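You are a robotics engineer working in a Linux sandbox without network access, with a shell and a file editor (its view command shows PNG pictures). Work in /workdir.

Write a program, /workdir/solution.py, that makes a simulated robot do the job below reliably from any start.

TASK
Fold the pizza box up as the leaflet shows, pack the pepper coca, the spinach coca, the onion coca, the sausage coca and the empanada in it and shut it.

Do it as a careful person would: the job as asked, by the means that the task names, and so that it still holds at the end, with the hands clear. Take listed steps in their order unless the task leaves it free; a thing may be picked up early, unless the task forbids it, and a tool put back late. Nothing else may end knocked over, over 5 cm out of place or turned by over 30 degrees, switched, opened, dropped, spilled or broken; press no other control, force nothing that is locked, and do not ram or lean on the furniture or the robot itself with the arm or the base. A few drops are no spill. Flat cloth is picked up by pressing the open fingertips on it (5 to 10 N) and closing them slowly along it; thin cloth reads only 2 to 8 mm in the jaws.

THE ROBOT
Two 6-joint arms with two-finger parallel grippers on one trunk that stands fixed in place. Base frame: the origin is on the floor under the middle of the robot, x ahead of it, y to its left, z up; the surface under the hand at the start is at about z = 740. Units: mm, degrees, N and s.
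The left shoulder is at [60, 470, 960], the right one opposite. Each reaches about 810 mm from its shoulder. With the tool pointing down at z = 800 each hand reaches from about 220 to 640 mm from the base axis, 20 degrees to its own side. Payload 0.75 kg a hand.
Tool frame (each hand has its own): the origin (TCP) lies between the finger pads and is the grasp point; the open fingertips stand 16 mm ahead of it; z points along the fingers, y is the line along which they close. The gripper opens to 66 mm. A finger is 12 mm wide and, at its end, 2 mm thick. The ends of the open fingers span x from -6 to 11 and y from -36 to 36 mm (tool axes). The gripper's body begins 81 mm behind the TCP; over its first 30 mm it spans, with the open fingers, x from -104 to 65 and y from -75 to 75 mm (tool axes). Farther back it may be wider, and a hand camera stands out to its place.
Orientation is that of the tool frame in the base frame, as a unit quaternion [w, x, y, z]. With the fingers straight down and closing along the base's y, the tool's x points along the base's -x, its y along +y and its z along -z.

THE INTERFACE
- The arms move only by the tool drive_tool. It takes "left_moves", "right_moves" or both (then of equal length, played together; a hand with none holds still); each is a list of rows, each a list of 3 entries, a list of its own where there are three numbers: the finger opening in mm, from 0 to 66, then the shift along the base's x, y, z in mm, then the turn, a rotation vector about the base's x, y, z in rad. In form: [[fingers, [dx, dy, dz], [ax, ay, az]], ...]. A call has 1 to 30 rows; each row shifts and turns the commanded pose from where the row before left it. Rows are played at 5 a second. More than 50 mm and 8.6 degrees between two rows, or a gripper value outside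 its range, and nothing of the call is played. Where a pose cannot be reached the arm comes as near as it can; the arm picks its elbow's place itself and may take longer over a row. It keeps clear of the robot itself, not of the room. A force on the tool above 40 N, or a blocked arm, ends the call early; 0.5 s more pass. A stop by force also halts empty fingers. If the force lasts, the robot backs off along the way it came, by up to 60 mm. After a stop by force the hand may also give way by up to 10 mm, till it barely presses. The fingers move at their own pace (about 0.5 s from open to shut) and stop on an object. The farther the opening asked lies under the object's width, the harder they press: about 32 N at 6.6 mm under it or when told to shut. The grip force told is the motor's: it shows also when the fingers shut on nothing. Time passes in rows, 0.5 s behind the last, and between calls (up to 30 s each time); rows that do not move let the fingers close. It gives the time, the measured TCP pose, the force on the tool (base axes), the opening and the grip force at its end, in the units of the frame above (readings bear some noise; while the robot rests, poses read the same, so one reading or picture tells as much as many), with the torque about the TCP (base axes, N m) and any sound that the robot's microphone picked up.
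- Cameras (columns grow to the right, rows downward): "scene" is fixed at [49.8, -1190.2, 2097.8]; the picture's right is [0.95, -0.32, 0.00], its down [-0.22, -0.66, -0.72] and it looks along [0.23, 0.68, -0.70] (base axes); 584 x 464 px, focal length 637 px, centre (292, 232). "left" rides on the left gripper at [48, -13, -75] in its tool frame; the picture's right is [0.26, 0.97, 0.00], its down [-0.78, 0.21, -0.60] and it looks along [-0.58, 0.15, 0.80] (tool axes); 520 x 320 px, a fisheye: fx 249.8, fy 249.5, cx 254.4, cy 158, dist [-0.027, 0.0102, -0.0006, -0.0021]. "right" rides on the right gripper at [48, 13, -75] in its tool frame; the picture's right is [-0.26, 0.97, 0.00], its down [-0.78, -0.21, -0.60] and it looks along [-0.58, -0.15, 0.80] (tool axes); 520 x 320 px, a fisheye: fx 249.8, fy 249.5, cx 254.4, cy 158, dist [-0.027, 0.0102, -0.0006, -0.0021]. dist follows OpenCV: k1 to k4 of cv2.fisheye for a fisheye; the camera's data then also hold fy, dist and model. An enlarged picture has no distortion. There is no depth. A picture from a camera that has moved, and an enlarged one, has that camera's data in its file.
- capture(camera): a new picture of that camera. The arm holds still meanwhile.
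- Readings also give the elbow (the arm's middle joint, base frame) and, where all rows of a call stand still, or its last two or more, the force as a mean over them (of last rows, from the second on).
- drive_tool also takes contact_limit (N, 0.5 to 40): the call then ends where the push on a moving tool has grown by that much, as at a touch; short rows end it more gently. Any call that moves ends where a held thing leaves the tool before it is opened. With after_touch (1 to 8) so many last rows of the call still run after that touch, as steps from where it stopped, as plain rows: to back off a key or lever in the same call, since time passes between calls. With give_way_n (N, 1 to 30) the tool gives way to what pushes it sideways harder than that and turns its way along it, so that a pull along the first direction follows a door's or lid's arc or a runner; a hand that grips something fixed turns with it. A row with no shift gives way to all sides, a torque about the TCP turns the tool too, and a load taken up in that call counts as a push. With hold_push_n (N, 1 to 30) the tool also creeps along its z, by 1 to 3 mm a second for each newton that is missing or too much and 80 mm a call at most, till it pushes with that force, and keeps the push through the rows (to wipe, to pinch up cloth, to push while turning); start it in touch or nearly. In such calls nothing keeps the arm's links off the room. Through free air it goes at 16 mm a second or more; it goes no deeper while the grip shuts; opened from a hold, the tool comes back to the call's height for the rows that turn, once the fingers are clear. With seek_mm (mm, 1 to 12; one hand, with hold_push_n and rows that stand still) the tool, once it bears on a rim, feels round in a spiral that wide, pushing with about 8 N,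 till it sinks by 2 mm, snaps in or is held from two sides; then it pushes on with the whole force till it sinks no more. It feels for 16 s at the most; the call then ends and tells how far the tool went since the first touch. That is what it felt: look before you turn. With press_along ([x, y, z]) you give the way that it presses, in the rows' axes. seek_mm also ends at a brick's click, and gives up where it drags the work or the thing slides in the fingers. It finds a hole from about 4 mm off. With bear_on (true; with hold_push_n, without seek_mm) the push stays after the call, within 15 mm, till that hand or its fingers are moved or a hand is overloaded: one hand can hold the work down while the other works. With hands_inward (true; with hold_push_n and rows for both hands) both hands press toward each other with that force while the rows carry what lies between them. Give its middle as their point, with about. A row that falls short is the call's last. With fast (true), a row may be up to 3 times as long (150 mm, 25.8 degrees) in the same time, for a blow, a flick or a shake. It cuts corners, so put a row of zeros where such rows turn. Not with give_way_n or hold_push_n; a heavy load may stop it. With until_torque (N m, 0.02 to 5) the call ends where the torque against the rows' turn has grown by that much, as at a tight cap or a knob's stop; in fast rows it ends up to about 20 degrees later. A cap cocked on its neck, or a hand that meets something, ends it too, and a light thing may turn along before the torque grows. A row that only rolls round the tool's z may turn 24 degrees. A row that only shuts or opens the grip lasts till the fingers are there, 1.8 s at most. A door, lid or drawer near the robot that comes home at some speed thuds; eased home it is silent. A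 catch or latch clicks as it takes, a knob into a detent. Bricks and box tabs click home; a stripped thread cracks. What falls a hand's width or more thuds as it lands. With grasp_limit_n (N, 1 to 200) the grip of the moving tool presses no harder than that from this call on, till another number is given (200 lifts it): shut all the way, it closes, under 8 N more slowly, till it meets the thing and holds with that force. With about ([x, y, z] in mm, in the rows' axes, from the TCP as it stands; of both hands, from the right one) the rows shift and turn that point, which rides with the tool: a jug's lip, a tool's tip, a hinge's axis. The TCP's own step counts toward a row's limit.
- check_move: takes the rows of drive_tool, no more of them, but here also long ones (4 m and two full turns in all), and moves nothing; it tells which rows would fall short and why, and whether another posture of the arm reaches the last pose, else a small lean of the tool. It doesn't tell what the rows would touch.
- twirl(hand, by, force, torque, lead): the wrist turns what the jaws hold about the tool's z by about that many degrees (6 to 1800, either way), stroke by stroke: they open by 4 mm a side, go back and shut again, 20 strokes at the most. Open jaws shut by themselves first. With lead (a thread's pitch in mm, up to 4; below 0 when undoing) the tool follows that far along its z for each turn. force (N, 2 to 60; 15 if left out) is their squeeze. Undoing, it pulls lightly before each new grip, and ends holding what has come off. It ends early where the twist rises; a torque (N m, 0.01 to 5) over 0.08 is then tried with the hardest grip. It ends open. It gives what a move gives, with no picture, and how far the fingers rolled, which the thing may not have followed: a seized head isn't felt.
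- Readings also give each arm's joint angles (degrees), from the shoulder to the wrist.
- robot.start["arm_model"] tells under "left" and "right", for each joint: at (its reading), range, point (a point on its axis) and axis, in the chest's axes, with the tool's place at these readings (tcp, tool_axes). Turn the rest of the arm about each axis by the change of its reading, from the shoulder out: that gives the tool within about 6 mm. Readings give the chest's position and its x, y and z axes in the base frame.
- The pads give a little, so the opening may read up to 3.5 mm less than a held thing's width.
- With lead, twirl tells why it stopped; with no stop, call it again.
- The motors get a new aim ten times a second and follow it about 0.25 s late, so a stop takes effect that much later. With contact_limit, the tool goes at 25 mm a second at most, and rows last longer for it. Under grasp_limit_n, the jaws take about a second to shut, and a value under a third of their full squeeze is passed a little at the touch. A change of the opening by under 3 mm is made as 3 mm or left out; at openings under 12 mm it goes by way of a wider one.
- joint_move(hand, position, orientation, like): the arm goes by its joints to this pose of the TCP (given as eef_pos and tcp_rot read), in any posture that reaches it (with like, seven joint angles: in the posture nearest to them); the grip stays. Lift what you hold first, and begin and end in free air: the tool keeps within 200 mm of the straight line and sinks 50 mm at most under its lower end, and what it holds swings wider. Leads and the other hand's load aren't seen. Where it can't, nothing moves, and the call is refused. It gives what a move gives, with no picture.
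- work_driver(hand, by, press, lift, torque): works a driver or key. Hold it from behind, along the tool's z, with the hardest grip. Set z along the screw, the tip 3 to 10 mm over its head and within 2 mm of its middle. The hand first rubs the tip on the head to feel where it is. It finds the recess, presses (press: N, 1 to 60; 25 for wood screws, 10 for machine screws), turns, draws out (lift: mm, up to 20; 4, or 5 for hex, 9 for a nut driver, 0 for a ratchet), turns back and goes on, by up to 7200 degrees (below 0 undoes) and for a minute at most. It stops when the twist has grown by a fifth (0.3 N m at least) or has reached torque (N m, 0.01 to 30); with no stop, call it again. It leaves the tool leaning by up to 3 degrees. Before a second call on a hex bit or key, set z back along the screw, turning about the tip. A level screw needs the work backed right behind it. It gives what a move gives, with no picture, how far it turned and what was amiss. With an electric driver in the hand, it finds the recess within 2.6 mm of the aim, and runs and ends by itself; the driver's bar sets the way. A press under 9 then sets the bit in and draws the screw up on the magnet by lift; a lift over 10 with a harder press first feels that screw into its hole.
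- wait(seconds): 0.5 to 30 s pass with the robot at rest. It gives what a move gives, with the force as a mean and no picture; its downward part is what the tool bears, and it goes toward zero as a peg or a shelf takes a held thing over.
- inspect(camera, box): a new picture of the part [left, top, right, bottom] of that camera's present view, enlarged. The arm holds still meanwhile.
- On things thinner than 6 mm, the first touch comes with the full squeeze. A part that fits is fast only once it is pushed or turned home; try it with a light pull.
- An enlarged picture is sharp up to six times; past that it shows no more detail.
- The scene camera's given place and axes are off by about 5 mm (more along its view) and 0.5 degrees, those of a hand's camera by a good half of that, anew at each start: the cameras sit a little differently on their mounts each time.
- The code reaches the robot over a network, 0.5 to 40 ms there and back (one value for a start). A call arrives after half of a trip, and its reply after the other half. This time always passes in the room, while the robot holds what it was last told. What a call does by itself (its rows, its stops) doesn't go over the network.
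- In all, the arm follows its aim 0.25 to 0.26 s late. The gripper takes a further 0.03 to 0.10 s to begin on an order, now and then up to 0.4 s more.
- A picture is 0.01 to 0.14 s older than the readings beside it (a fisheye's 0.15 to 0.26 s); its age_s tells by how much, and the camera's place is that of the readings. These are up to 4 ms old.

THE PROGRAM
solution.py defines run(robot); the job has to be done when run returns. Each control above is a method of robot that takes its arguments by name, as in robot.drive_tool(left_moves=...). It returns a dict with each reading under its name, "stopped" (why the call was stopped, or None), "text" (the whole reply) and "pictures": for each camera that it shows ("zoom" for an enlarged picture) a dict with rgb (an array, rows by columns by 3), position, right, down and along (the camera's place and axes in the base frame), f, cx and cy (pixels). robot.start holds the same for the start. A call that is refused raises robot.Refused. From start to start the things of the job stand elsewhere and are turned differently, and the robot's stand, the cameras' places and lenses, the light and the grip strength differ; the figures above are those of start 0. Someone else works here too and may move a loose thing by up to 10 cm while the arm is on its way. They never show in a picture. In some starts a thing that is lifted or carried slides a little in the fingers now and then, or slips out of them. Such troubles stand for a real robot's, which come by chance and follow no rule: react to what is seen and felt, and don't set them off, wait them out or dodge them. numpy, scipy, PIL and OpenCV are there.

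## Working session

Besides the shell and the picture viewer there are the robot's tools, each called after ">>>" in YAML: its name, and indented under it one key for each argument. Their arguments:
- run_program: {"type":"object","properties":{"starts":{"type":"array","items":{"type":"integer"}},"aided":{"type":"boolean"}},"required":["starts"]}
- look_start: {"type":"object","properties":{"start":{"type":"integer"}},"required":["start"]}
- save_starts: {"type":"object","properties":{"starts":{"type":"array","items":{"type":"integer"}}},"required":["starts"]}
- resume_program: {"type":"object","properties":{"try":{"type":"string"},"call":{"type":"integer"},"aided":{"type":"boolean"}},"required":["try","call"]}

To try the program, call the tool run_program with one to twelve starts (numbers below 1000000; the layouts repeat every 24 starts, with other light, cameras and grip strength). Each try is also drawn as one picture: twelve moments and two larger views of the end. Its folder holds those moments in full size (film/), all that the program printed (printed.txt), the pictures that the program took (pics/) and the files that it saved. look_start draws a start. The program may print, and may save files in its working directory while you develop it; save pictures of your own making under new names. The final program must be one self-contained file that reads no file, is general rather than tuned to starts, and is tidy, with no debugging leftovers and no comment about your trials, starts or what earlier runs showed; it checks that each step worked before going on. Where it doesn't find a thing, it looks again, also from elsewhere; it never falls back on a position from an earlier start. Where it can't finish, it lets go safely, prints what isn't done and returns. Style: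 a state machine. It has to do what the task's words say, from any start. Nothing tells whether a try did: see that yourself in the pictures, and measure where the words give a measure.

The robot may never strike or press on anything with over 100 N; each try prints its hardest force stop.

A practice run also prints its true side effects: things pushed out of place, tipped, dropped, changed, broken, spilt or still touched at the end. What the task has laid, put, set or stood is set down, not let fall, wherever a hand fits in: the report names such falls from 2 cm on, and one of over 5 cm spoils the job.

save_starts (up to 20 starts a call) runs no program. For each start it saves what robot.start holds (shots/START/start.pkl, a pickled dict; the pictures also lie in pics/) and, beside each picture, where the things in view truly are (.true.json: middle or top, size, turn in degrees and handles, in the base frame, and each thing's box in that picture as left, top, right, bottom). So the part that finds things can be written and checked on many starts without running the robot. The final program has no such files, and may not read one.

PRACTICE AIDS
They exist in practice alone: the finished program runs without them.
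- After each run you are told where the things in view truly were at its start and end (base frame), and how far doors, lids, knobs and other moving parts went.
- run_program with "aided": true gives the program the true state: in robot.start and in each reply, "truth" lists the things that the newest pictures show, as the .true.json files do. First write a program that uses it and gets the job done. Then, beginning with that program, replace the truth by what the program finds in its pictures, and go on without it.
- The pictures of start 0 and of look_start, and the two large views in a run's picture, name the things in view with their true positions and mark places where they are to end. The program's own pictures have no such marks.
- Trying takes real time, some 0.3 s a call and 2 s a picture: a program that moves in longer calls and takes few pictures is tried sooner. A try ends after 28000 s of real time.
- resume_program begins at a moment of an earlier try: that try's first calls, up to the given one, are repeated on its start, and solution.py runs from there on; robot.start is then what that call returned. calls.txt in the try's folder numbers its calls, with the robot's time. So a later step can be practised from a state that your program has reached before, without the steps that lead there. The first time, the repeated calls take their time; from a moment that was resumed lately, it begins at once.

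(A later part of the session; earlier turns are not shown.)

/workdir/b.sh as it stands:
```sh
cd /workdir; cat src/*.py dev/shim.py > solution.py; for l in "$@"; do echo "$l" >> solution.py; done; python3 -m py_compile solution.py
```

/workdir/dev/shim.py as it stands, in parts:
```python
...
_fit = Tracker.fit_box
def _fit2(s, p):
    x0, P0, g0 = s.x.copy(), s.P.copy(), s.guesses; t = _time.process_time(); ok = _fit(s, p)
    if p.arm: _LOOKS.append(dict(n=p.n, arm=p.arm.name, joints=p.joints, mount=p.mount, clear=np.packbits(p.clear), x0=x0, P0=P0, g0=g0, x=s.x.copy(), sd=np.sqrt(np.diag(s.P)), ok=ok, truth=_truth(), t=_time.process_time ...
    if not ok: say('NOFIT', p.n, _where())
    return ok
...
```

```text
truly, at the start (base frame, mm): pizza box middle [403.0, 53.0, 741.0], turned 164.0 degrees; pepper coca middle [480.0, 478.0, 760.0], turned 98.0 degrees; pizza box inside top [403.0, 51.0, 743.0], turned 164.0 degrees; spinach coca middle [397.0, 458.0, 760.0], turned 97.0 degrees; onion coca middle [314.0, 439.0, 760.0], turned 107.0 degrees; sausage coca middle [666.0, -384.0, 760.0], turned 101.0 degrees; empanada middle [582.0, -399.0, 760.0], turned 104.0 degrees; pizza box inner wall middle [453.0, 220.0, 741.0], turned to -0.0 degrees (shut 90.0, open 0.0); pizza box wall top middle [445.0, 193.0, 741.0], turned to -0.0 degrees (shut 90.0, open 0.0); pizza box right front ear middle [315.0, 202.0, 741.0], turned to -0.0 degrees (shut 90.0, open 0.0); pizza box front wall middle [437.0, 165.0, 741.0], turned to -0.0 degrees (shut 90.0, open 0.0); serving board middle [397.0, 458.0, 745.0], turned 103.0 degrees; pizza box right back ear middle [249.0, -23.0, 741.0], turned to 0.0 degrees (shut 90.0, open 0.0); pizza box right side middle [281.0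, 89.0, 741.0], turned to 0.0 degrees (shut 90.0, open 0.0); pizza box back wall middle [370.0, -60.0, 741.0], turned to -0.0 degrees (shut 90.0, open 0.0); pizza box left front ear middle [558.0, 130.0, 741.0], turned to -0.0 degrees (shut 90.0, open 0.0)
truly, at the end (base frame, mm): pizza box middle [403.0, 53.0, 741.0], turned 164.0 degrees; pepper coca middle [480.0, 478.0, 760.0], turned 98.0 degrees; pizza box inside top [403.0, 51.0, 743.0], turned 164.0 degrees; spinach coca middle [397.0, 458.0, 760.0], turned 97.0 degrees; onion coca middle [314.0, 439.0, 760.0], turned 107.0 degrees; sausage coca middle [666.0, -384.0, 760.0], turned 101.0 degrees; empanada middle [582.0, -399.0, 760.0], turned 104.0 degrees; serving board middle [397.0, 458.0, 745.0], turned 103.0 degrees; pizza box lid flap middle [308.0, -270.0, 741.0], turned to 0.0 degrees (shut 90.0, open 0.0); pizza box right front ear middle [315.0, 202.0, 741.0], turned to -0.0 degrees (shut 90.0, open 0.0); pizza box inner wall middle [453.0, 220.0, 741.0], turned to -0.0 degrees (shut 90.0, open 0.0); pizza box lid middle [338.0, -167.0, 741.0], turned to 0.0 degrees (shut 90.0, open 0.0); pizza box left lid wing middle [450.0, -203.0, 741.0], turned to 0.0 degrees (shut 90.0, open 0.0); pizza box wall top middle [445.0, 193.0, 741.0], turned to -0.0 degrees (shut 90.0, open 0.0); pizza box front wall middle [437.0, 165.0, 741.0], turned to -0.0 degrees (shut 90.0, open 0.0); pizza box right lid wing middle [225.0, -137.0, 741.0], turned to 0.0 degrees (shut 90.0, open 0.0)
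truly, parts that move: pizza box inner wall turns from 90 (shut) to 0 (open) degrees: -0 at the start, -0 to -0 on the way, -0 at the end; pizza box wall top turns from 90 (shut) to 0 (open) degrees: -0 at the start, -0 to -0 on the way, -0 at the end; pizza box right front ear turns from 90 (shut) to 0 (open) degrees: -0 at the start, -0 to -0 on the way, -0 at the end; pizza box front wall turns from 90 (shut) to 0 (open) degrees: -0 at the start, -0 to -0 on the way, -0 at the end; pizza box right back ear turns from 90 (shut) to 0 (open) degrees: 0 at the start, 0 to 0 on the way, 0 at the end; pizza box right side turns from 90 (shut) to 0 (open) degrees: 0 at the start, 0 to 0 on the way, 0 at the end; pizza box back wall turns from 90 (shut) to 0 (open) degrees: -0 at the start, -0 to -0 on the way, -0 at the end; pizza box left front ear turns from 90 (shut) to 0 (open) degrees: -0 at the start, -0 to -0 on the way, -0 at the end

start 92: the program ran to its end; ended at 10 s after 15 calls; force stops 0; side effects: none; picture: runs/089_start92/film.png
truly, at the start (base frame, mm): pizza box middle [333.0, 103.0, 742.0], turned -165.0 degrees; pepper coca middle [308.0, 457.0, 760.0], turned -21.0 degrees; pizza box inside top [333.0, 101.0, 743.0], turned -165.0 degrees; spinach coca middle [332.0, 538.0, 760.0], turned -23.0 degrees; onion coca middle [356.0, 620.0, 760.0], turned -13.0 degrees; sausage coca middle [358.0, -393.0, 760.0], turned 54.0 degrees; empanada middle [289.0, -343.0, 760.0], turned 57.0 degrees; pizza box right side middle [210.0, 70.0, 742.0], turned to -0.0 degrees (shut 90.0, open 0.0); pizza box back wall middle [363.0, -10.0, 742.0], turned to -0.0 degrees (shut 90.0, open 0.0); pizza box right back ear middle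 [240.0, -42.0, 742.0], turned to 0.0 degrees (shut 90.0, open 0.0); pizza box front wall middle [303.0, 216.0, 741.0], turned to 0.0 degrees (shut 90.0, open 0.0); pizza box right front ear middle [180.0, 184.0, 741.0], turned to 0.0 degrees (shut 90.0, open 0.0); pizza box lid middle [392.0, -118.0, 741.0], turned to 0.0 degrees (shut 90.0, open 0.0); pizza box right lid wing middle [280.0, -152.0, 741.0], turned to 0.0 degrees (shut 90.0, open 0.0); pizza box left side middle [456.0, 136.0, 742.0], turned to -0.0 degrees (shut 90.0, open 0.0); pizza box left back ear middle [486.0, 23.0, 742.0], turned to -0.0 degrees (shut 90.0, open 0.0)
truly, at the end (base frame, mm): pizza box middle [333.0, 103.0, 742.0], turned -165.0 degrees; pepper coca middle [308.0, 457.0, 760.0], turned -21.0 degrees; pizza box inside top [333.0, 101.0, 743.0], turned -165.0 degrees; spinach coca middle [332.0, 538.0, 760.0], turned -23.0 degrees; onion coca middle [356.0, 620.0, 760.0], turned -13.0 degrees; sausage coca middle [358.0, -393.0, 760.0], turned 54.0 degrees; empanada middle [289.0, -343.0, 760.0], turned 57.0 degrees; serving board middle [323.0, -368.0, 745.0], turned 54.0 degrees; serving board middle [332.0, 538.0, 745.0], turned -16.0 degrees; pizza box inner wall middle [288.0, 272.0, 741.0], turned to 0.0 degrees (shut 90.0, open 0.0); pizza box wall top middle [295.0, 244.0, 741.0], turned to 0.0 degrees (shut 90.0, open 0.0); pizza box front wall middle [303.0, 216.0, 741.0], turned to 0.0 degrees (shut 90.0, open 0.0); pizza box left front ear middle [425.0, 249.0, 741.0], turned to 0.0 degrees (shut 90.0, open 0.0); pizza box lid flap middle [420.0, -222.0, 741.0], turned to 0.0 degrees (shut 90.0, open 0.0); pizza box right front ear middle [180.0, 184.0, 741.0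], turned to 0.0 degrees (shut 90.0, open 0.0); pizza box right lid wing middle [280.0, -152.0, 741.0], turned to 0.0 degrees (shut 90.0, open 0.0)
truly, parts that move: pizza box right side turns from 90 (shut) to 0 (open) degrees: -0 at the start, -0 to -0 on the way, -0 at the end; pizza box back wall turns from 90 (shut) to 0 (open) degrees: -0 at the start, -0 to -0 on the way, -0 at the end; pizza box right back ear turns from 90 (shut) to 0 (open) degrees: 0 at the start, 0 to 0 on the way, 0 at the end; pizza box front wall turns from 90 (shut) to 0 (open) degrees: 0 at the start, 0 to 0 on the way, 0 at the end; pizza box right front ear turns from 90 (shut) to 0 (open) degrees: 0 at the start, 0 to 0 on the way, 0 at the end; pizza box lid turns from 90 (shut) to 0 (open) degrees: 0 at the start, 0 to 0 on the way, 0 at the end; pizza box right lid wing turns from 90 (shut) to 0 (open) degrees: 0 at the start, 0 to 0 on the way, 0 at the end; pizza box left side turns from 90 (shut) to 0 (open) degrees: -0 at the start, -0 to -0 on the way, -0 at the end

start 94: the program ran to its end; ended at 9 s after 15 calls; force stops 0; side effects: none; picture: runs/089_start94/film.png
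truly, at the start (base frame, mm): pizza box middle [345.0, -8.0, 741.0], turned 156.0 degrees; pepper coca middle [596.0, 241.0, 760.0], turned 56.0 degrees; pizza box inside top [344.0, -10.0, 743.0], turned 156.0 degrees; spinach coca middle [522.0, 283.0, 760.0], turned 55.0 degrees; onion coca middle [448.0, 324.0, 760.0], turned 65.0 degrees; sausage coca middle [531.0, -549.0, 760.0], turned -31.0 degrees; empanada middle [575.0, -476.0, 760.0], turned -28.0 degrees; pizza box wall top middle [406.0, 125.0, 741.0], turned to -0.0 degrees (shut 90.0, open 0.0); pizza box front wall middle [394.0, 98.0, 741.0], turned to -0.0 degrees (shut 90.0, open 0.0); pizza box inner wall middle [417.0, 151.0, 741.0], turned to -0.0 degrees (shut 90.0, open 0.0); pizza box right front ear middle [278.0, 151.0, 741.0], turned to -0.0 degrees (shut 90.0, open 0.0); pizza box left front ear middle [509.0, 46.0, 741.0], turned to -0.0 degrees (shut 90.0, open 0.0); pizza box right side middle [229.0, 44.0, 741.0], turned to 0.0 degrees (shut 90.0, open 0.0); pizza box left side middle [461.0, -61.0, 741.0], turned to 0.0 degrees (shut 90.0, open 0.0); pizza box left lid wing middle [356.0, -269.0, 741.0], turned to 0.0 degrees (shut 90.0, open 0.0); pizza box left back ear middle [413.0, -167.0, 741.0], turned to 0.0 degrees (shut 90.0, open 0.0)
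truly, at the end (base frame, mm): pizza box middle [345.0, -8.0, 741.0], turned 156.0 degrees; pepper coca middle [596.0, 241.0, 760.0], turned 56.0 degrees; pizza box inside top [344.0, -10.0, 743.0], turned 156.0 degrees; spinach coca middle [522.0, 283.0, 760.0], turned 55.0 degrees; onion coca middle [448.0, 324.0, 760.0], turned 65.0 degrees; sausage coca middle [531.0, -549.0, 760.0], turned -31.0 degrees; empanada middle [575.0, -476.0, 760.0], turned -28.0 degrees; pizza box lid flap middle [206.0, -315.0, 741.0], turned to 0.0 degrees (shut 90.0, open 0.0); pizza box left lid wing middle [356.0, -269.0, 741.0], turned to 0.0 degrees (shut 90.0, open 0.0); pizza box lid middle [250.0, -217.0, 741.0], turned to -0.0 degrees (shut 90.0, open 0.0); serving board middle [522.0, 283.0, 745.0], turned 61.0 degrees; serving board middle [553.0, -512.0, 745.0], turned -31.0 degrees; pizza box left back ear middle [413.0, -167.0, 741.0], turned to 0.0 degrees (shut 90.0, open 0.0); pizza box right front ear middle [278.0, 151.0, 741.0], turned to -0.0 degrees (shut 90.0, open 0.0); pizza box inner wall middle [417.0, 151.0, 741.0], turned to -0.0 degrees (shut 90.0, open 0.0); pizza box right lid wing middle [143.0, -172.0, 741.0], turned to 0.0 degrees (shut 90.0, open 0.0)
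truly, parts that move: pizza box wall top turns from 90 (shut) to 0 (open) degrees: -0 at the start, -0 to -0 on the way, -0 at the end; pizza box front wall turns from 90 (shut) to 0 (open) degrees: -0 at the start, -0 to -0 on the way, -0 at the end; pizza box inner wall turns from 90 (shut) to 0 (open) degrees: -0 at the start, -0 to -0 on the way, -0 at the end; pizza box right front ear turns from 90 (shut) to 0 (open) degrees: -0 at the start, -0 to -0 on the way, -0 at the end; pizza box left front ear turns from 90 (shut) to 0 (open) degrees: -0 at the start, -0 to -0 on the way, -0 at the end; pizza box right side turns from 90 (shut) to 0 (open) degrees: 0 at the start, 0 to 0 on the way, 0 at the end; pizza box left side turns from 90 (shut) to 0 (open) degrees: 0 at the start, 0 to 0 on the way, 0 at the end; pizza box left lid wing turns from 90 (shut) to 0 (open) degrees: 0 at the start, 0 to 0 on the way, 0 at the end
```

```bash
cd /workdir && cat runs/089_start25/say.txt
```

```text
15 CRASH survey:2530 fit_blank:792 <genexpr>:792 TypeError("_fit2() got an unexpected keyword argument 'strict'")
15 end 02:40 real 28s cpu 2s sim 9s
```

```bash
cd /workdir && sed -i 's/^def _fit2(s, p):/def _fit2(s, p, **kw):/; s/ok = _fit(s, p)$/ok = _fit(s, p, **kw)/' dev/shim.py && grep -n "_fit2\|_fit(" dev/shim.py | cut -c1-170; grep -n "fit_b\|find_blank" dev/fake.py | cut -c1-200; sh b.sh; rm -rf runs/089_*/pics
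```

```text
44:def _fit2(s, p, **kw):
45:    x0, P0, g0 = s.x.copy(), s.P.copy(), s.guesses; t = _time.process_time(); ok = _fit(s, p, **kw)
49:Tracker.fit_box = _fit2
```

>>> run_program:
  starts: [25,55,80,95,89,72,76,81,83,87,92,94]
  aided: true

```text
start 25: the program ran to its end; ended at 2053 s after 841 calls; force stops 0; side effects: none; picture: runs/090_start25/film.png
truly, at the start (base frame, mm): pizza box middle [440.0, 31.0, 741.0], turned 163.0 degrees; pepper coca middle [278.0, 343.0, 760.0], turned -92.0 degrees; pizza box inside top [440.0, 29.0, 743.0], turned 163.0 degrees; spinach coca middle [363.0, 348.0, 760.0], turned -93.0 degrees; onion coca middle [448.0, 353.0, 760.0], turned -83.0 degrees; sausage coca middle [459.0, -380.0, 760.0], turned 130.0 degrees; empanada middle [394.0, -434.0, 760.0], turned 133.0 degrees; pizza box right front ear middle [354.0, 181.0, 741.0], turned to -0.0 degrees (shut 90.0, open 0.0); pizza box wall top middle [484.0, 171.0, 741.0], turned to -0.0 degrees (shut 90.0, open 0.0); pizza box inner wall middle [492.0, 198.0, 741.0], turned to -0.0 degrees (shut 90.0, open 0.0); pizza box front wall middle [475.0, 143.0, 741.0], turned to -0.0 degrees (shut 90.0, open 0.0); pizza box back wall middle [405.0, -81.0, 741.0], turned to -0.0 degrees (shut 90.0, open 0.0); pizza box lid middle [372.0, -188.0, 741.0], turned to 0.0 degrees (shut 90.0, open 0.0); pizza box right back ear middle [284.0, -43.0, 741.0], turned to 0.0 degrees (shut 90.0, open 0.0); pizza box right lid wing middle [259.0, -156.0, 741.0], turned to 0.0 degrees (shut 90.0, open 0.0); serving board middle [363.0, 348.0, 745.0], turned -87.0 degrees
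truly, at the end (base frame, mm): pizza box middle [331.0, 83.0, 741.0], turned -179.0 degrees; pizza box inside top [331.0, 81.0, 743.0], turned -179.0 degrees; serving board middle [427.0, -407.0, 745.0], turned 130.0 degrees; serving board middle [363.0, 348.0, 745.0], turned -87.0 degrees; pizza box wall top middle [330.0, 171.0, 793.0], turned to 82.6 degrees (shut 90.0, open 0.0); pizza box front wall middle [330.0, 175.0, 767.0], turned to 89.5 degrees (shut 90.0, open 0.0); pizza box inner wall middle [330.0, 168.0, 768.0], turned to 96.5 degrees (shut 90.0, open 0.0); pizza box lid middle [331.0, 76.0, 789.0], turned to 93.8 degrees (shut 90.0, open 0.0); pizza box right side middle [230.0, 82.0, 767.0], turned to 91.4 degrees (shut 90.0, open 0.0); pizza box right lid wing middle [238.0, 78.0, 770.0], turned to 102.0 degrees (shut 90.0, open 0.0)
truly, parts that move: pizza box right front ear turns from 90 (shut) to 0 (open) degrees: -0 at the start, -62.5 to 164.4 on the way, 89.6 at the end; pizza box wall top turns from 90 (shut) to 0 (open) degrees: -0 at the start, -0.1 to 98.1 on the way, 82.6 at the end; pizza box inner wall turns from 90 (shut) to 0 (open) degrees: -0 at the start, -0.1 to 109.3 on the way, 96.5 at the end; pizza box front wall turns from 90 (shut) to 0 (open) degrees: -0 at the start, -0.1 to 90.5 on the way, 89.5 at the end; pizza box back wall turns from 90 (shut) to 0 (open) degrees: -0 at the start, -4.1 to 90.8 on the way, 88.3 at the end; pizza box lid turns from 90 (shut) to 0 (open) degrees: 0 at the start, -1.2 to 93.8 on the way, 93.8 at the end; pizza box right back ear turns from 90 (shut) to 0 (open) degrees: 0 at the start, -62.4 to 162.8 on the way, 97 at the end; pizza box right lid wing turns from 90 (shut) to 0 (open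) degrees: 0 at the start, 0 to 172 on the way, 102 at the end

start 55: the program ran to its end; ended at 1862 s after 717 calls; force stops 0; side effects: none; picture: runs/090_start55/film.png
truly, at the start (base frame, mm): pizza box middle [412.0, 125.0, 741.0], turned 153.0 degrees; pepper coca middle [497.0, 596.0, 760.0], turned 166.0 degrees; pizza box inside top [411.0, 123.0, 743.0], turned 153.0 degrees; spinach coca middle [484.0, 512.0, 760.0], turned 165.0 degrees; onion coca middle [470.0, 428.0, 760.0], turned 175.0 degrees; sausage coca middle [701.0, -368.0, 760.0], turned 54.0 degrees; empanada middle [633.0, -318.0, 760.0], turned 57.0 degrees; pizza box right front ear middle [353.0, 288.0, 741.0], turned to -0.0 degrees (shut 90.0, open 0.0); pizza box right side middle [299.0, 183.0, 741.0], turned to 0.0 degrees (shut 90.0, open 0.0); pizza box front wall middle [466.0, 229.0, 741.0], turned to -0.0 degrees (shut 90.0, open 0.0); pizza box wall top middle [479.0, 255.0, 741.0], turned to -0.0 degrees (shut 90.0, open 0.0); pizza box inner wall middle [492.0, 280.0, 741.0], turned to -0.0 degrees (shut 90.0, open 0.0); pizza box right back ear middle [246.0, 79.0, 741.0], turned to 0.0 degrees (shut 90.0, open 0.0); pizza box back wall middle [358.0, 21.0, 741.0], turned to -0.0 degrees (shut 90.0, open 0.0); pizza box left front ear middle [579.0, 171.0, 741.0], turned to -0.0 degrees (shut 90.0, open 0.0); pizza box left side middle [525.0, 67.0, 741.0], turned to 0.0 degrees (shut 90.0, open 0.0)
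truly, at the end (base frame, mm): pizza box middle [352.0, -1.0, 741.0], turned -165.0 degrees; pizza box inside top [353.0, -2.0, 743.0], turned -165.0 degrees; serving board middle [484.0, 512.0, 745.0], turned 171.0 degrees; pizza box wall top middle [330.0, 85.0, 793.0], turned to 82.0 degrees (shut 90.0, open 0.0); pizza box front wall middle [329.0, 88.0, 767.0], turned to 89.5 degrees (shut 90.0, open 0.0); pizza box inner wall middle [331.0, 81.0, 768.0], turned to 97.3 degrees (shut 90.0, open 0.0); pizza box lid flap middle [332.0, 77.0, 765.0], turned to 85.1 degrees (shut 90.0, open 0.0); pizza box back wall middle [376.0, -90.0, 767.0], turned to 87.7 degrees (shut 90.0, open 0.0)
truly, parts that move: pizza box right front ear turns from 90 (shut) to 0 (open) degrees: -0 at the start, -70 to 164.2 on the way, 89.6 at the end; pizza box right side turns from 90 (shut) to 0 (open) degrees: 0 at the start, 0 to 159.7 on the way, 91.5 at the end; pizza box front wall turns from 90 (shut) to 0 (open) degrees: -0 at the start, -0.1 to 90.5 on the way, 89.5 at the end; pizza box wall top turns from 90 (shut) to 0 (open) degrees: -0 at the start, -0.4 to 98.4 on the way, 82 at the end; pizza box inner wall turns from 90 (shut) to 0 (open) degrees: -0 at the start, -0 to 109.7 on the way, 97.3 at the end; pizza box right back ear turns from 90 (shut) to 0 (open) degrees: 0 at the start, -70.3 to 161.5 on the way, 91.1 at the end; pizza box back wall turns from 90 (shut) to 0 (open) degrees: -0 at the start, -2.7 to 90.7 on the way, 87.7 at the end; pizza box left front ear turns from 90 (shut) to 0 (open) degrees: -0 at the start, -67.7 to 165.4 on the way, 89.6 at the end

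start 80: the program ran to its end; ended at 1554 s after 650 calls; force stops 2, the hardest at 40 N; side effects: none; picture: runs/090_start80/film.png
truly, at the start (base frame, mm): pizza box middle [334.0, -25.0, 741.0], turned 140.0 degrees; pepper coca middle [450.0, 453.0, 760.0], turned 177.0 degrees; pizza box inside top [333.0, -26.0, 743.0], turned 140.0 degrees; spinach coca middle [453.0, 368.0, 760.0], turned 176.0 degrees; onion coca middle [456.0, 283.0, 760.0], turned -174.0 degrees; sausage coca middle [292.0, -506.0, 760.0], turned -113.0 degrees; empanada middle [371.0, -539.0, 760.0], turned -110.0 degrees; pizza box left back ear middle [357.0, -196.0, 741.0], turned to 0.0 degrees (shut 90.0, open 0.0); pizza box back wall middle [259.0, -114.0, 741.0], turned to -0.0 degrees (shut 90.0, open 0.0); pizza box left lid wing middle [275.0, -278.0, 741.0], turned to 0.0 degrees (shut 90.0, open 0.0); pizza box lid middle [187.0, -200.0, 741.0], turned to -0.0 degrees (shut 90.0, open 0.0); pizza box left side middle [432.0, -106.0, 741.0], turned to 0.0 degrees (shut 90.0, open 0.0); pizza box right front ear middle [312.0, 147.0, 741.0], turned to -0.0 degrees (shut 90.0, open 0.0); pizza box right side middle [237.0, 57.0, 741.0], turned to 0.0 degrees (shut 90.0, open 0.0); pizza box wall top middle [428.0, 88.0, 741.0], turned to -0.0 degrees (shut 90.0, open 0.0); pizza box front wall middle [409.0, 65.0, 741.0], turned to -0.0 degrees (shut 90.0, open 0.0)
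truly, at the end (base frame, mm): pizza box middle [353.0, 47.0, 741.0], turned -179.0 degrees; pizza box inside top [353.0, 45.0, 743.0], turned -179.0 degrees; serving board middle [332.0, -523.0, 745.0], turned -113.0 degrees; serving board middle [453.0, 368.0, 745.0], turned -178.0 degrees; pizza box wall top middle [352.0, 135.0, 793.0], turned to 83.4 degrees (shut 90.0, open 0.0); pizza box front wall middle [352.0, 139.0, 767.0], turned to 89.5 degrees (shut 90.0, open 0.0); pizza box inner wall middle [352.0, 131.0, 768.0], turned to 95.7 degrees (shut 90.0, open 0.0)
truly, parts that move: pizza box left back ear turns from 90 (shut) to 0 (open) degrees: 0 at the start, -70.5 to 165.8 on the way, 96 at the end; pizza box back wall turns from 90 (shut) to 0 (open) degrees: -0 at the start, -3.4 to 90.8 on the way, 88.2 at the end; pizza box left lid wing turns from 90 (shut) to 0 (open) degrees: 0 at the start, 0 to 163.3 on the way, 97.9 at the end; pizza box lid turns from 90 (shut) to 0 (open) degrees: -0 at the start, -3.3 to 93.9 on the way, 93.9 at the end; pizza box left side turns from 90 (shut) to 0 (open) degrees: 0 at the start, 0 to 159.7 on the way, 91.4 at the end; pizza box right front ear turns from 90 (shut) to 0 (open) degrees: -0 at the start, -71.8 to 163.5 on the way, 89.6 at the end; pizza box right side turns from 90 (shut) to 0 (open) degrees: 0 at the start, 0 to 158.8 on the way, 91.5 at the end; pizza box wall top turns from 90 (shut) to 0 (open) degrees: -0 at the start, -0 to 98 on the way, 83.4 at the end

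start 95: the program ran to its end; ended at 2050 s after 847 calls; force stops 2, the hardest at 40 N; side effects: none; picture: runs/090_start95/film.png
truly, at the start (base frame, mm): pizza box middle [289.0, 52.0, 741.0], turned -168.0 degrees; pepper coca middle [443.0, 367.0, 760.0], turned 31.0 degrees; pizza box inside top [289.0, 50.0, 743.0], turned -168.0 degrees; spinach coca middle [394.0, 436.0, 760.0], turned 29.0 degrees; onion coca middle [345.0, 505.0, 760.0], turned 39.0 degrees; sausage coca middle [385.0, -448.0, 760.0], turned 131.0 degrees; empanada middle [320.0, -503.0, 760.0], turned 134.0 degrees; pizza box left front ear middle [388.0, 193.0, 741.0], turned to -0.0 degrees (shut 90.0, open 0.0); pizza box back wall middle [314.0, -63.0, 741.0], turned to -0.0 degrees (shut 90.0, open 0.0); pizza box left side middle [413.0, 79.0, 741.0], turned to 0.0 degrees (shut 90.0, open 0.0); pizza box wall top middle [258.0, 194.0, 741.0], turned to -0.0 degrees (shut 90.0, open 0.0); pizza box front wall middle [264.0, 166.0, 741.0], turned to -0.0 degrees (shut 90.0, open 0.0); pizza box inner wall middle [252.0, 222.0, 741.0], turned to -0.0 degrees (shut 90.0, open 0.0); pizza box right back ear middle [190.0, -89.0, 741.0], turned to 0.0 degrees (shut 90.0, open 0.0); pizza box lid middle [338.0, -172.0, 741.0], turned to 0.0 degrees (shut 90.0, open 0.0); pizza box right lid wing middle [224.0, -201.0, 741.0], turned to 0.0 degrees (shut 90.0, open 0.0)
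truly, at the end (base frame, mm): pizza box middle [382.0, 85.0, 741.0], turned 178.0 degrees; pizza box inside top [382.0, 83.0, 743.0], turned 178.0 degrees; serving board middle [352.0, -476.0, 745.0], turned 131.0 degrees; serving board middle [394.0, 436.0, 745.0], turned 36.0 degrees; pizza box wall top middle [384.0, 173.0, 793.0], turned to 81.6 degrees (shut 90.0, open 0.0); pizza box front wall middle [385.0, 177.0, 767.0], turned to 89.5 degrees (shut 90.0, open 0.0); pizza box inner wall middle [384.0, 170.0, 768.0], turned to 97.5 degrees (shut 90.0, open 0.0); pizza box right side middle [281.0, 88.0, 767.0], turned to 91.5 degrees (shut 90.0, open 0.0); pizza box right lid wing middle [288.0, 83.0, 769.0], turned to 99.4 degrees (shut 90.0, open 0.0); pizza box lid middle [382.0, 78.0, 789.0], turned to 94.3 degrees (shut 90.0, open 0.0)
truly, parts that move: pizza box left front ear turns from 90 (shut) to 0 (open) degrees: -0 at the start, -75.6 to 162.5 on the way, 89.6 at the end; pizza box back wall turns from 90 (shut) to 0 (open) degrees: -0 at the start, -1.9 to 90.7 on the way, 87.8 at the end; pizza box left side turns from 90 (shut) to 0 (open) degrees: 0 at the start, 0 to 161.4 on the way, 90.6 at the end; pizza box wall top turns from 90 (shut) to 0 (open) degrees: -0 at the start, -0.2 to 98.1 on the way, 81.6 at the end; pizza box front wall turns from 90 (shut) to 0 (open) degrees: -0 at the start, -0.2 to 90.5 on the way, 89.5 at the end; pizza box inner wall turns from 90 (shut) to 0 (open) degrees: -0 at the start, -0 to 110.2 on the way, 97.5 at the end; pizza box right back ear turns from 90 (shut) to 0 (open) degrees: 0 at the start, -69 to 163.2 on the way, 91.9 at the end; pizza box lid turns from 90 (shut) to 0 (open) degrees: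 0 at the start, -1.3 to 94.3 on the way, 94.3 at the end

start 89: the program ran to its end; ended at 1817 s after 691 calls; force stops 1, the hardest at 40 N; side effects: none; picture: runs/090_start89/film.png
truly, at the start (base frame, mm): pizza box middle [361.0, 121.0, 741.0], turned -178.0 degrees; pepper coca middle [520.0, 434.0, 760.0], turned 47.0 degrees; pizza box inside top [361.0, 119.0, 743.0], turned -178.0 degrees; spinach coca middle [454.0, 487.0, 760.0], turned 46.0 degrees; onion coca middle [387.0, 539.0, 760.0], turned 56.0 degrees; sausage coca middle [410.0, -476.0, 760.0], turned -46.0 degrees; empanada middle [472.0, -417.0, 760.0], turned -43.0 degrees; serving board middle [454.0, 487.0, 745.0], turned 52.0 degrees; pizza box inner wall middle [354.0, 295.0, 741.0], turned to -0.0 degrees (shut 90.0, open 0.0); pizza box wall top middle [355.0, 267.0, 741.0], turned to -0.0 degrees (shut 90.0, open 0.0); pizza box left front ear middle [483.0, 244.0, 741.0], turned to -0.0 degrees (shut 90.0, open 0.0); pizza box right lid wing middle [253.0, -116.0, 741.0], turned to 0.0 degrees (shut 90.0, open 0.0); pizza box front wall middle [356.0, 238.0, 741.0], turned to -0.0 degrees (shut 90.0, open 0.0); pizza box right back ear middle [239.0, -1.0, 741.0], turned to 0.0 degrees (shut 90.0, open 0.0); pizza box lid middle [370.0, -108.0, 741.0], turned to 0.0 degrees (shut 90.0, open 0.0); pizza box back wall middle [366.0, 4.0, 741.0], turned to -0.0 degrees (shut 90.0, open 0.0)
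truly, at the end (base frame, mm): pizza box middle [365.0, 56.0, 741.0], turned 178.0 degrees; pizza box inside top [365.0, 54.0, 743.0], turned 178.0 degrees; serving board middle [440.0, -447.0, 745.0], turned -46.0 degrees; serving board middle [454.0, 487.0, 745.0], turned 52.0 degrees; pizza box wall top middle [368.0, 144.0, 793.0], turned to 81.3 degrees (shut 90.0, open 0.0); pizza box front wall middle [368.0, 148.0, 767.0], turned to 89.5 degrees (shut 90.0, open 0.0); pizza box inner wall middle [368.0, 140.0, 768.0], turned to 97.8 degrees (shut 90.0, open 0.0); pizza box lid flap middle [368.0, 136.0, 765.0], turned to 86.0 degrees (shut 90.0, open 0.0)
truly, parts that move: pizza box inner wall turns from 90 (shut) to 0 (open) degrees: -0 at the start, -0 to 109.2 on the way, 97.8 at the end; pizza box wall top turns from 90 (shut) to 0 (open) degrees: -0 at the start, -0.1 to 97.8 on the way, 81.3 at the end; pizza box left front ear turns from 90 (shut) to 0 (open) degrees: -0 at the start, -76.6 to 162.6 on the way, 89.6 at the end; pizza box right lid wing turns from 90 (shut) to 0 (open) degrees: 0 at the start, 0 to 153.6 on the way, 92.3 at the end; pizza box front wall turns from 90 (shut) to 0 (open) degrees: -0 at the start, -0.1 to 90.4 on the way, 89.5 at the end; pizza box right back ear turns from 90 (shut) to 0 (open) degrees: 0 at the start, -68.1 to 162.5 on the way, 96.1 at the end; pizza box lid turns from 90 (shut) to 0 (open) degrees: 0 at the start, -1.4 to 93.9 on the way, 93.9 at the end; pizza box back wall turns from 90 (shut) to 0 (open) degrees: -0 at the start, -3 to 90.7 on the way, 88.2 at the end

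start 72: the program ran to its end; ended at 1797 s after 719 calls; force stops 0; side effects: none; picture: runs/090_start72/film.png
truly, at the start (base frame, mm): pizza box middle [442.0, 134.0, 741.0], turned 179.0 degrees; pepper coca middle [365.0, 463.0, 760.0], turned -62.0 degrees; pizza box inside top [442.0, 132.0, 743.0], turned 179.0 degrees; spinach coca middle [437.0, 509.0, 760.0], turned -64.0 degrees; onion coca middle [509.0, 555.0, 760.0], turned -54.0 degrees; sausage coca middle [431.0, -427.0, 760.0], turned 23.0 degrees; empanada middle [398.0, -348.0, 760.0], turned 26.0 degrees; pizza box right back ear middle [312.0, 21.0, 741.0], turned to 0.0 degrees (shut 90.0, open 0.0); pizza box right lid wing middle [319.0, -96.0, 741.0], turned to 0.0 degrees (shut 90.0, open 0.0); pizza box back wall middle [439.0, 17.0, 741.0], turned to -0.0 degrees (shut 90.0, open 0.0); pizza box lid middle [436.0, -95.0, 741.0], turned to 0.0 degrees (shut 90.0, open 0.0); pizza box right side middle [314.0, 137.0, 741.0], turned to 0.0 degrees (shut 90.0, open 0.0); pizza box inner wall middle [446.0, 308.0, 741.0], turned to -0.0 degrees (shut 90.0, open 0.0); pizza box wall top middle [445.0, 280.0, 741.0], turned to -0.0 degrees (shut 90.0, open 0.0); pizza box front wall middle [445.0, 251.0, 741.0], turned to -0.0 degrees (shut 90.0, open 0.0); pizza box lid flap middle [433.0, -203.0, 741.0], turned to 0.0 degrees (shut 90.0, open 0.0)
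truly, at the end (base frame, mm): pizza box middle [385.0, 88.0, 741.0], turned -165.0 degrees; pizza box inside top [386.0, 87.0, 743.0], turned -165.0 degrees; serving board middle [415.0, -387.0, 745.0], turned 22.0 degrees; serving board middle [437.0, 509.0, 745.0], turned -57.0 degrees; pizza box wall top middle [363.0, 174.0, 793.0], turned to 84.9 degrees (shut 90.0, open 0.0); pizza box front wall middle [362.0, 177.0, 767.0], turned to 89.5 degrees (shut 90.0, open 0.0); pizza box inner wall middle [364.0, 170.0, 768.0], turned to 94.3 degrees (shut 90.0, open 0.0); pizza box lid flap middle [365.0, 166.0, 765.0], turned to 85.4 degrees (shut 90.0, open 0.0); pizza box lid middle [387.0, 81.0, 789.0], turned to 94.4 degrees (shut 90.0, open 0.0)
truly, parts that move: pizza box right back ear turns from 90 (shut) to 0 (open) degrees: 0 at the start, -67.8 to 163.5 on the way, 91.4 at the end; pizza box right lid wing turns from 90 (shut) to 0 (open) degrees: 0 at the start, 0 to 158.6 on the way, 94.8 at the end; pizza box back wall turns from 90 (shut) to 0 (open) degrees: -0 at the start, -3.6 to 90.7 on the way, 87.8 at the end; pizza box lid turns from 90 (shut) to 0 (open) degrees: 0 at the start, -1.4 to 94.4 on the way, 94.4 at the end; pizza box right side turns from 90 (shut) to 0 (open) degrees: 0 at the start, 0 to 158.9 on the way, 91.4 at the end; pizza box inner wall turns from 90 (shut) to 0 (open) degrees: -0 at the start, -0 to 109.4 on the way, 94.3 at the end; pizza box wall top turns from 90 (shut) to 0 (open) degrees: -0 at the start, -0.2 to 98 on the way, 84.9 at the end; pizza box front wall turns from 90 (shut) to 0 (open) degrees: -0 at the start, -0.1 to 90.5 on the way, 89.5 at the end

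start 76: the program ran to its end; ended at 1720 s after 677 calls; force stops 0; side effects: none; picture: runs/090_start76/film.png
truly, at the start (base frame, mm): pizza box middle [410.0, -22.0, 741.0], turned 173.0 degrees; pepper coca middle [433.0, 502.0, 760.0], turned 149.0 degrees; pizza box inside top [410.0, -24.0, 743.0], turned 173.0 degrees; spinach coca middle [395.0, 426.0, 760.0], turned 148.0 degrees; onion coca middle [358.0, 350.0, 760.0], turned 158.0 degrees; sausage coca middle [610.0, -430.0, 760.0], turned -87.0 degrees; empanada middle [695.0, -427.0, 760.0], turned -84.0 degrees; pizza box right back ear middle [270.0, -123.0, 741.0], turned to 0.0 degrees (shut 90.0, open 0.0); pizza box back wall middle [397.0, -139.0, 741.0], turned to -0.0 degrees (shut 90.0, open 0.0); pizza box right lid wing middle [267.0, -240.0, 741.0], turned to 0.0 degrees (shut 90.0, open 0.0); pizza box right side middle [284.0, -7.0, 741.0], turned to 0.0 degrees (shut 90.0, open 0.0); pizza box lid middle [383.0, -250.0, 741.0], turned to 0.0 degrees (shut 90.0, open 0.0); pizza box inner wall middle [431.0, 151.0, 741.0], turned to -0.0 degrees (shut 90.0, open 0.0); pizza box wall top middle [427.0, 123.0, 741.0], turned to -0.0 degrees (shut 90.0, open 0.0); pizza box left back ear middle [523.0, -153.0, 741.0], turned to 0.0 degrees (shut 90.0, open 0.0); pizza box right front ear middle [298.0, 109.0, 741.0], turned to -0.0 degrees (shut 90.0, open 0.0)
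truly, at the end (base frame, mm): pizza box middle [389.0, 30.0, 741.0], turned 173.0 degrees; pizza box inside top [389.0, 28.0, 743.0], turned 173.0 degrees; serving board middle [395.0, 426.0, 745.0], turned 154.0 degrees; pizza box wall top middle [400.0, 118.0, 793.0], turned to 81.2 degrees (shut 90.0, open 0.0); pizza box front wall middle [401.0, 121.0, 767.0], turned to 89.5 degrees (shut 90.0, open 0.0); pizza box inner wall middle [400.0, 114.0, 768.0], turned to 97.9 degrees (shut 90.0, open 0.0); serving board middle [652.0, -428.0, 745.0], turned -88.0 degrees
truly, parts that move: pizza box right back ear turns from 90 (shut) to 0 (open) degrees: 0 at the start, -68.5 to 161.3 on the way, 92.6 at the end; pizza box back wall turns from 90 (shut) to 0 (open) degrees: -0 at the start, -2 to 90.7 on the way, 87.9 at the end; pizza box right lid wing turns from 90 (shut) to 0 (open) degrees: 0 at the start, 0 to 172 on the way, 101.6 at the end; pizza box right side turns from 90 (shut) to 0 (open) degrees: 0 at the start, 0 to 159.1 on the way, 91.1 at the end; pizza box lid turns from 90 (shut) to 0 (open) degrees: 0 at the start, -5.6 to 94.3 on the way, 94.3 at the end; pizza box inner wall turns from 90 (shut) to 0 (open) degrees: -0 at the start, -0.1 to 109.1 on the way, 97.9 at the end; pizza box wall top turns from 90 (shut) to 0 (open) degrees: -0 at the start, -0.4 to 97.9 on the way, 81.2 at the end; pizza box left back ear turns from 90 (shut) to 0 (open) degrees: 0 at the start, -74.9 to 160.9 on the way, 91.7 at the end

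start 81: the program ran to its end; ended at 1889 s after 763 calls; force stops 1, the hardest at 40 N; side effects: none; picture: runs/090_start81/film.png
truly, at the start (base frame, mm): pizza box middle [377.0, 83.0, 741.0], turned 153.0 degrees; pepper coca middle [486.0, 450.0, 760.0], turned 16.0 degrees; pizza box inside top [377.0, 81.0, 743.0], turned 153.0 degrees; spinach coca middle [456.0, 530.0, 760.0], turned 14.0 degrees; onion coca middle [427.0, 609.0, 760.0], turned 24.0 degrees; sausage coca middle [413.0, -426.0, 760.0], turned 55.0 degrees; empanada middle [344.0, -376.0, 760.0], turned 57.0 degrees; pizza box back wall middle [324.0, -22.0, 741.0], turned to -0.0 degrees (shut 90.0, open 0.0); pizza box left back ear middle [438.0, -79.0, 741.0], turned to 0.0 degrees (shut 90.0, open 0.0); pizza box lid middle [274.0, -122.0, 741.0], turned to 0.0 degrees (shut 90.0, open 0.0); pizza box left lid wing middle [377.0, -177.0, 741.0], turned to 0.0 degrees (shut 90.0, open 0.0); pizza box left side middle [491.0, 26.0, 741.0], turned to 0.0 degrees (shut 90.0, open 0.0); pizza box right back ear middle [211.0, 36.0, 741.0], turned to 0.0 degrees (shut 90.0, open 0.0); pizza box right lid wing middle [168.0, -72.0, 741.0], turned to 0.0 degrees (shut 90.0, open 0.0); pizza box right side middle [264.0, 140.0, 741.0], turned to 0.0 degrees (shut 90.0, open 0.0); pizza box lid flap middle [225.0, -217.0, 741.0], turned to 0.0 degrees (shut 90.0, open 0.0)
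truly, at the end (base frame, mm): pizza box middle [366.0, 63.0, 741.0], turned -166.0 degrees; pizza box inside top [366.0, 62.0, 743.0], turned -166.0 degrees; serving board middle [378.0, -401.0, 745.0], turned 54.0 degrees; serving board middle [456.0, 530.0, 745.0], turned 20.0 degrees; pizza box wall top middle [344.0, 149.0, 793.0], turned to 82.4 degrees (shut 90.0, open 0.0); pizza box front wall middle [343.0, 152.0, 767.0], turned to 89.5 degrees (shut 90.0, open 0.0); pizza box inner wall middle [345.0, 146.0, 768.0], turned to 97.3 degrees (shut 90.0, open 0.0); pizza box lid flap middle [346.0, 141.0, 765.0], turned to 84.8 degrees (shut 90.0, open 0.0); pizza box lid middle [367.0, 56.0, 789.0], turned to 94.4 degrees (shut 90.0, open 0.0)
truly, parts that move: pizza box back wall turns from 90 (shut) to 0 (open) degrees: -0 at the start, -2.2 to 90.7 on the way, 87.8 at the end; pizza box left back ear turns from 90 (shut) to 0 (open) degrees: 0 at the start, -71 to 163.8 on the way, 91.2 at the end; pizza box lid turns from 90 (shut) to 0 (open) degrees: 0 at the start, -1.3 to 94.4 on the way, 94.4 at the end; pizza box left lid wing turns from 90 (shut) to 0 (open) degrees: 0 at the start, 0 to 160.8 on the way, 96 at the end; pizza box left side turns from 90 (shut) to 0 (open) degrees: 0 at the start, 0 to 159.9 on the way, 90.3 at the end; pizza box right back ear turns from 90 (shut) to 0 (open) degrees: 0 at the start, -73.6 to 163.2 on the way, 91.9 at the end; pizza box right lid wing turns from 90 (shut) to 0 (open) degrees: 0 at the start, 0 to 165.5 on the way, 98.1 at the end; pizza box right side turns from 90 (shut) to 0 (open) degrees: 0 at the start, 0 to 160.7 on the way, 91.5 at the end

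start 83: the program ran to its end; ended at 1832 s after 738 calls; force stops 0; side effects: none; picture: runs/090_start83/film.png
truly, at the start (base frame, mm): pizza box middle [391.0, 106.0, 741.0], turned -160.0 degrees; pepper coca middle [642.0, 301.0, 760.0], turned 11.0 degrees; pizza box inside top [392.0, 105.0, 743.0], turned -160.0 degrees; spinach coca middle [618.0, 383.0, 760.0], turned 10.0 degrees; onion coca middle [594.0, 464.0, 760.0], turned 20.0 degrees; sausage coca middle [658.0, -415.0, 760.0], turned 103.0 degrees; empanada middle [575.0, -434.0, 760.0], turned 106.0 degrees; pizza box front wall middle [352.0, 217.0, 741.0], turned to -0.0 degrees (shut 90.0, open 0.0); pizza box wall top middle [342.0, 244.0, 741.0], turned to -0.0 degrees (shut 90.0, open 0.0); pizza box inner wall middle [333.0, 271.0, 741.0], turned to -0.0 degrees (shut 90.0, open 0.0); pizza box left front ear middle [472.0, 260.0, 741.0], turned to -0.0 degrees (shut 90.0, open 0.0); pizza box left side middle [511.0, 149.0, 741.0], turned to 0.0 degrees (shut 90.0, open 0.0); pizza box right front ear middle [232.0, 174.0, 741.0], turned to -0.0 degrees (shut 90.0, open 0.0); pizza box right side middle [272.0, 64.0, 741.0], turned to 0.0 degrees (shut 90.0, open 0.0); pizza box back wall middle [431.0, -4.0, 741.0], turned to -0.0 degrees (shut 90.0, open 0.0); pizza box left back ear middle [550.0, 39.0, 741.0], turned to 0.0 degrees (shut 90.0, open 0.0)
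truly, at the end (base frame, mm): pizza box middle [379.0, 29.0, 741.0], turned 173.0 degrees; pizza box lid flap middle [367.0, -78.0, 960.0], turned to 68.6 degrees (shut 90.0, open 0.0); pizza box lid middle [364.0, -97.0, 866.0], turned to 42.4 degrees (shut 90.0, open 0.0); pizza box right lid wing middle [273.0, -66.0, 869.0], turned to 96.2 degrees (shut 90.0, open 0.0); pizza box wall top middle [390.0, 117.0, 793.0], turned to 82.5 degrees (shut 90.0, open 0.0); serving board middle [617.0, -424.0, 745.0], turned 103.0 degrees; pizza box front wall middle [390.0, 120.0, 767.0], turned to 89.5 degrees (shut 90.0, open 0.0); pizza box left lid wing middle [460.0, -88.0, 869.0], turned to 98.6 degrees (shut 90.0, open 0.0); pizza box inner wall middle [389.0, 113.0, 768.0], turned to 96.6 degrees (shut 90.0, open 0.0); serving board middle [618.0, 383.0, 745.0], turned 16.0 degrees; pizza box back wall middle [367.0, -80.0, 760.0], turned to 47.4 degrees (shut 90.0, open 0.0)
truly, parts that move: pizza box front wall turns from 90 (shut) to 0 (open) degrees: -0 at the start, -0 to 90.5 on the way, 89.5 at the end; pizza box wall top turns from 90 (shut) to 0 (open) degrees: -0 at the start, -0.2 to 98.2 on the way, 82.5 at the end; pizza box inner wall turns from 90 (shut) to 0 (open) degrees: -0 at the start, -0.1 to 109.2 on the way, 96.6 at the end; pizza box left front ear turns from 90 (shut) to 0 (open) degrees: -0 at the start, -72.3 to 162 on the way, 89.6 at the end; pizza box left side turns from 90 (shut) to 0 (open) degrees: 0 at the start, 0 to 160.4 on the way, 89.6 at the end; pizza box right front ear turns from 90 (shut) to 0 (open) degrees: -0 at the start, -76.2 to 163.3 on the way, 89.6 at the end; pizza box right side turns from 90 (shut)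 to 0 (open) degrees: 0 at the start, 0 to 160.2 on the way, 91.5 at the end; pizza box back wall turns from 90 (shut) to 0 (open) degrees: -0 at the start, -5.1 to 90.7 on the way, 47.4 at the end

start 87: the program ran to its end; ended at 1935 s after 778 calls; force stops 5, the hardest at 44 N; side effects: none; picture: runs/090_start87/film.png
truly, at the start (base frame, mm): pizza box middle [403.0, 53.0, 741.0], turned 164.0 degrees; pepper coca middle [480.0, 478.0, 760.0], turned 98.0 degrees; pizza box inside top [403.0, 51.0, 743.0], turned 164.0 degrees; spinach coca middle [397.0, 458.0, 760.0], turned 97.0 degrees; onion coca middle [314.0, 439.0, 760.0], turned 107.0 degrees; sausage coca middle [666.0, -384.0, 760.0], turned 101.0 degrees; empanada middle [582.0, -399.0, 760.0], turned 104.0 degrees; pizza box inner wall middle [453.0, 220.0, 741.0], turned to -0.0 degrees (shut 90.0, open 0.0); pizza box wall top middle [445.0, 193.0, 741.0], turned to -0.0 degrees (shut 90.0, open 0.0); pizza box right front ear middle [315.0, 202.0, 741.0], turned to -0.0 degrees (shut 90.0, open 0.0); pizza box front wall middle [437.0, 165.0, 741.0], turned to -0.0 degrees (shut 90.0, open 0.0); serving board middle [397.0, 458.0, 745.0], turned 103.0 degrees; pizza box right back ear middle [249.0, -23.0, 741.0], turned to 0.0 degrees (shut 90.0, open 0.0); pizza box right side middle [281.0, 89.0, 741.0], turned to 0.0 degrees (shut 90.0, open 0.0); pizza box back wall middle [370.0, -60.0, 741.0], turned to -0.0 degrees (shut 90.0, open 0.0); pizza box left front ear middle [558.0, 130.0, 741.0], turned to -0.0 degrees (shut 90.0, open 0.0)
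truly, at the end (base frame, mm): pizza box middle [420.0, 282.0, 741.0], turned -176.0 degrees; pepper coca middle [420.0, 309.0, 753.0], turned -86.0 degrees; pizza box inside top [420.0, 280.0, 743.0], turned -176.0 degrees; spinach coca middle [368.0, 308.0, 753.0], turned -176.0 degrees; onion coca middle [471.0, 314.0, 753.0], turned -175.0 degrees; sausage coca middle [387.0, 229.0, 753.0], turned -177.0 degrees; empanada middle [459.0, 240.0, 753.0], turned 95.0 degrees; pizza box wall top middle [415.0, 370.0, 793.0], turned to 84.7 degrees (shut 90.0, open 0.0); serving board middle [397.0, 458.0, 745.0], turned 103.0 degrees; pizza box front wall middle [414.0, 373.0, 767.0], turned to 89.5 degrees (shut 90.0, open 0.0); pizza box inner wall middle [415.0, 366.0, 768.0], turned to 94.5 degrees (shut 90.0, open 0.0); pizza box right side middle [319.0, 275.0, 767.0], turned to 90.9 degrees (shut 90.0, open 0.0); pizza box right back ear middle [353.0, 193.0, 767.0], turned to 97.9 degrees (shut 90.0, open 0.0); pizza box left side middle [521.0, 288.0, 767.0], turned to 90.2 degrees (shut 90.0, open 0.0); pizza box right lid wing middle [332.0, 114.0, 845.0], turned to 83.8 degrees (shut 90.0, open 0.0); pizza box left back ear middle [498.0, 199.0, 767.0], turned to 91.3 degrees (shut 90.0, open 0.0)
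truly, parts that move: pizza box inner wall turns from 90 (shut) to 0 (open) degrees: -0 at the start, -0.1 to 109.9 on the way, 94.5 at the end; pizza box wall top turns from 90 (shut) to 0 (open) degrees: -0 at the start, -0.1 to 98.1 on the way, 84.7 at the end; pizza box right front ear turns from 90 (shut) to 0 (open) degrees: -0 at the start, -72.7 to 161.6 on the way, 89.6 at the end; pizza box front wall turns from 90 (shut) to 0 (open) degrees: -0 at the start, -0.1 to 90.7 on the way, 89.5 at the end; pizza box right back ear turns from 90 (shut) to 0 (open) degrees: 0 at the start, -72.7 to 165.7 on the way, 97.9 at the end; pizza box right side turns from 90 (shut) to 0 (open) degrees: 0 at the start, 0 to 159 on the way, 90.9 at the end; pizza box back wall turns from 90 (shut) to 0 (open) degrees: -0 at the start, -0.9 to 90.8 on the way, 20.4 at the end; pizza box left front ear turns from 90 (shut) to 0 (open) degrees: -0 at the start, -75.9 to 161 on the way, 89.6 at the end

start 92: the program ran to its end; ended at 434 s after 189 calls; force stops 1, the hardest at 40 N; side effects: coca board1 tipped; coca board1 on the floor; coca piece3 on the floor; coca piece4 on the floor; coca board1 was pushed out of place; picture: runs/090_start92/film.png
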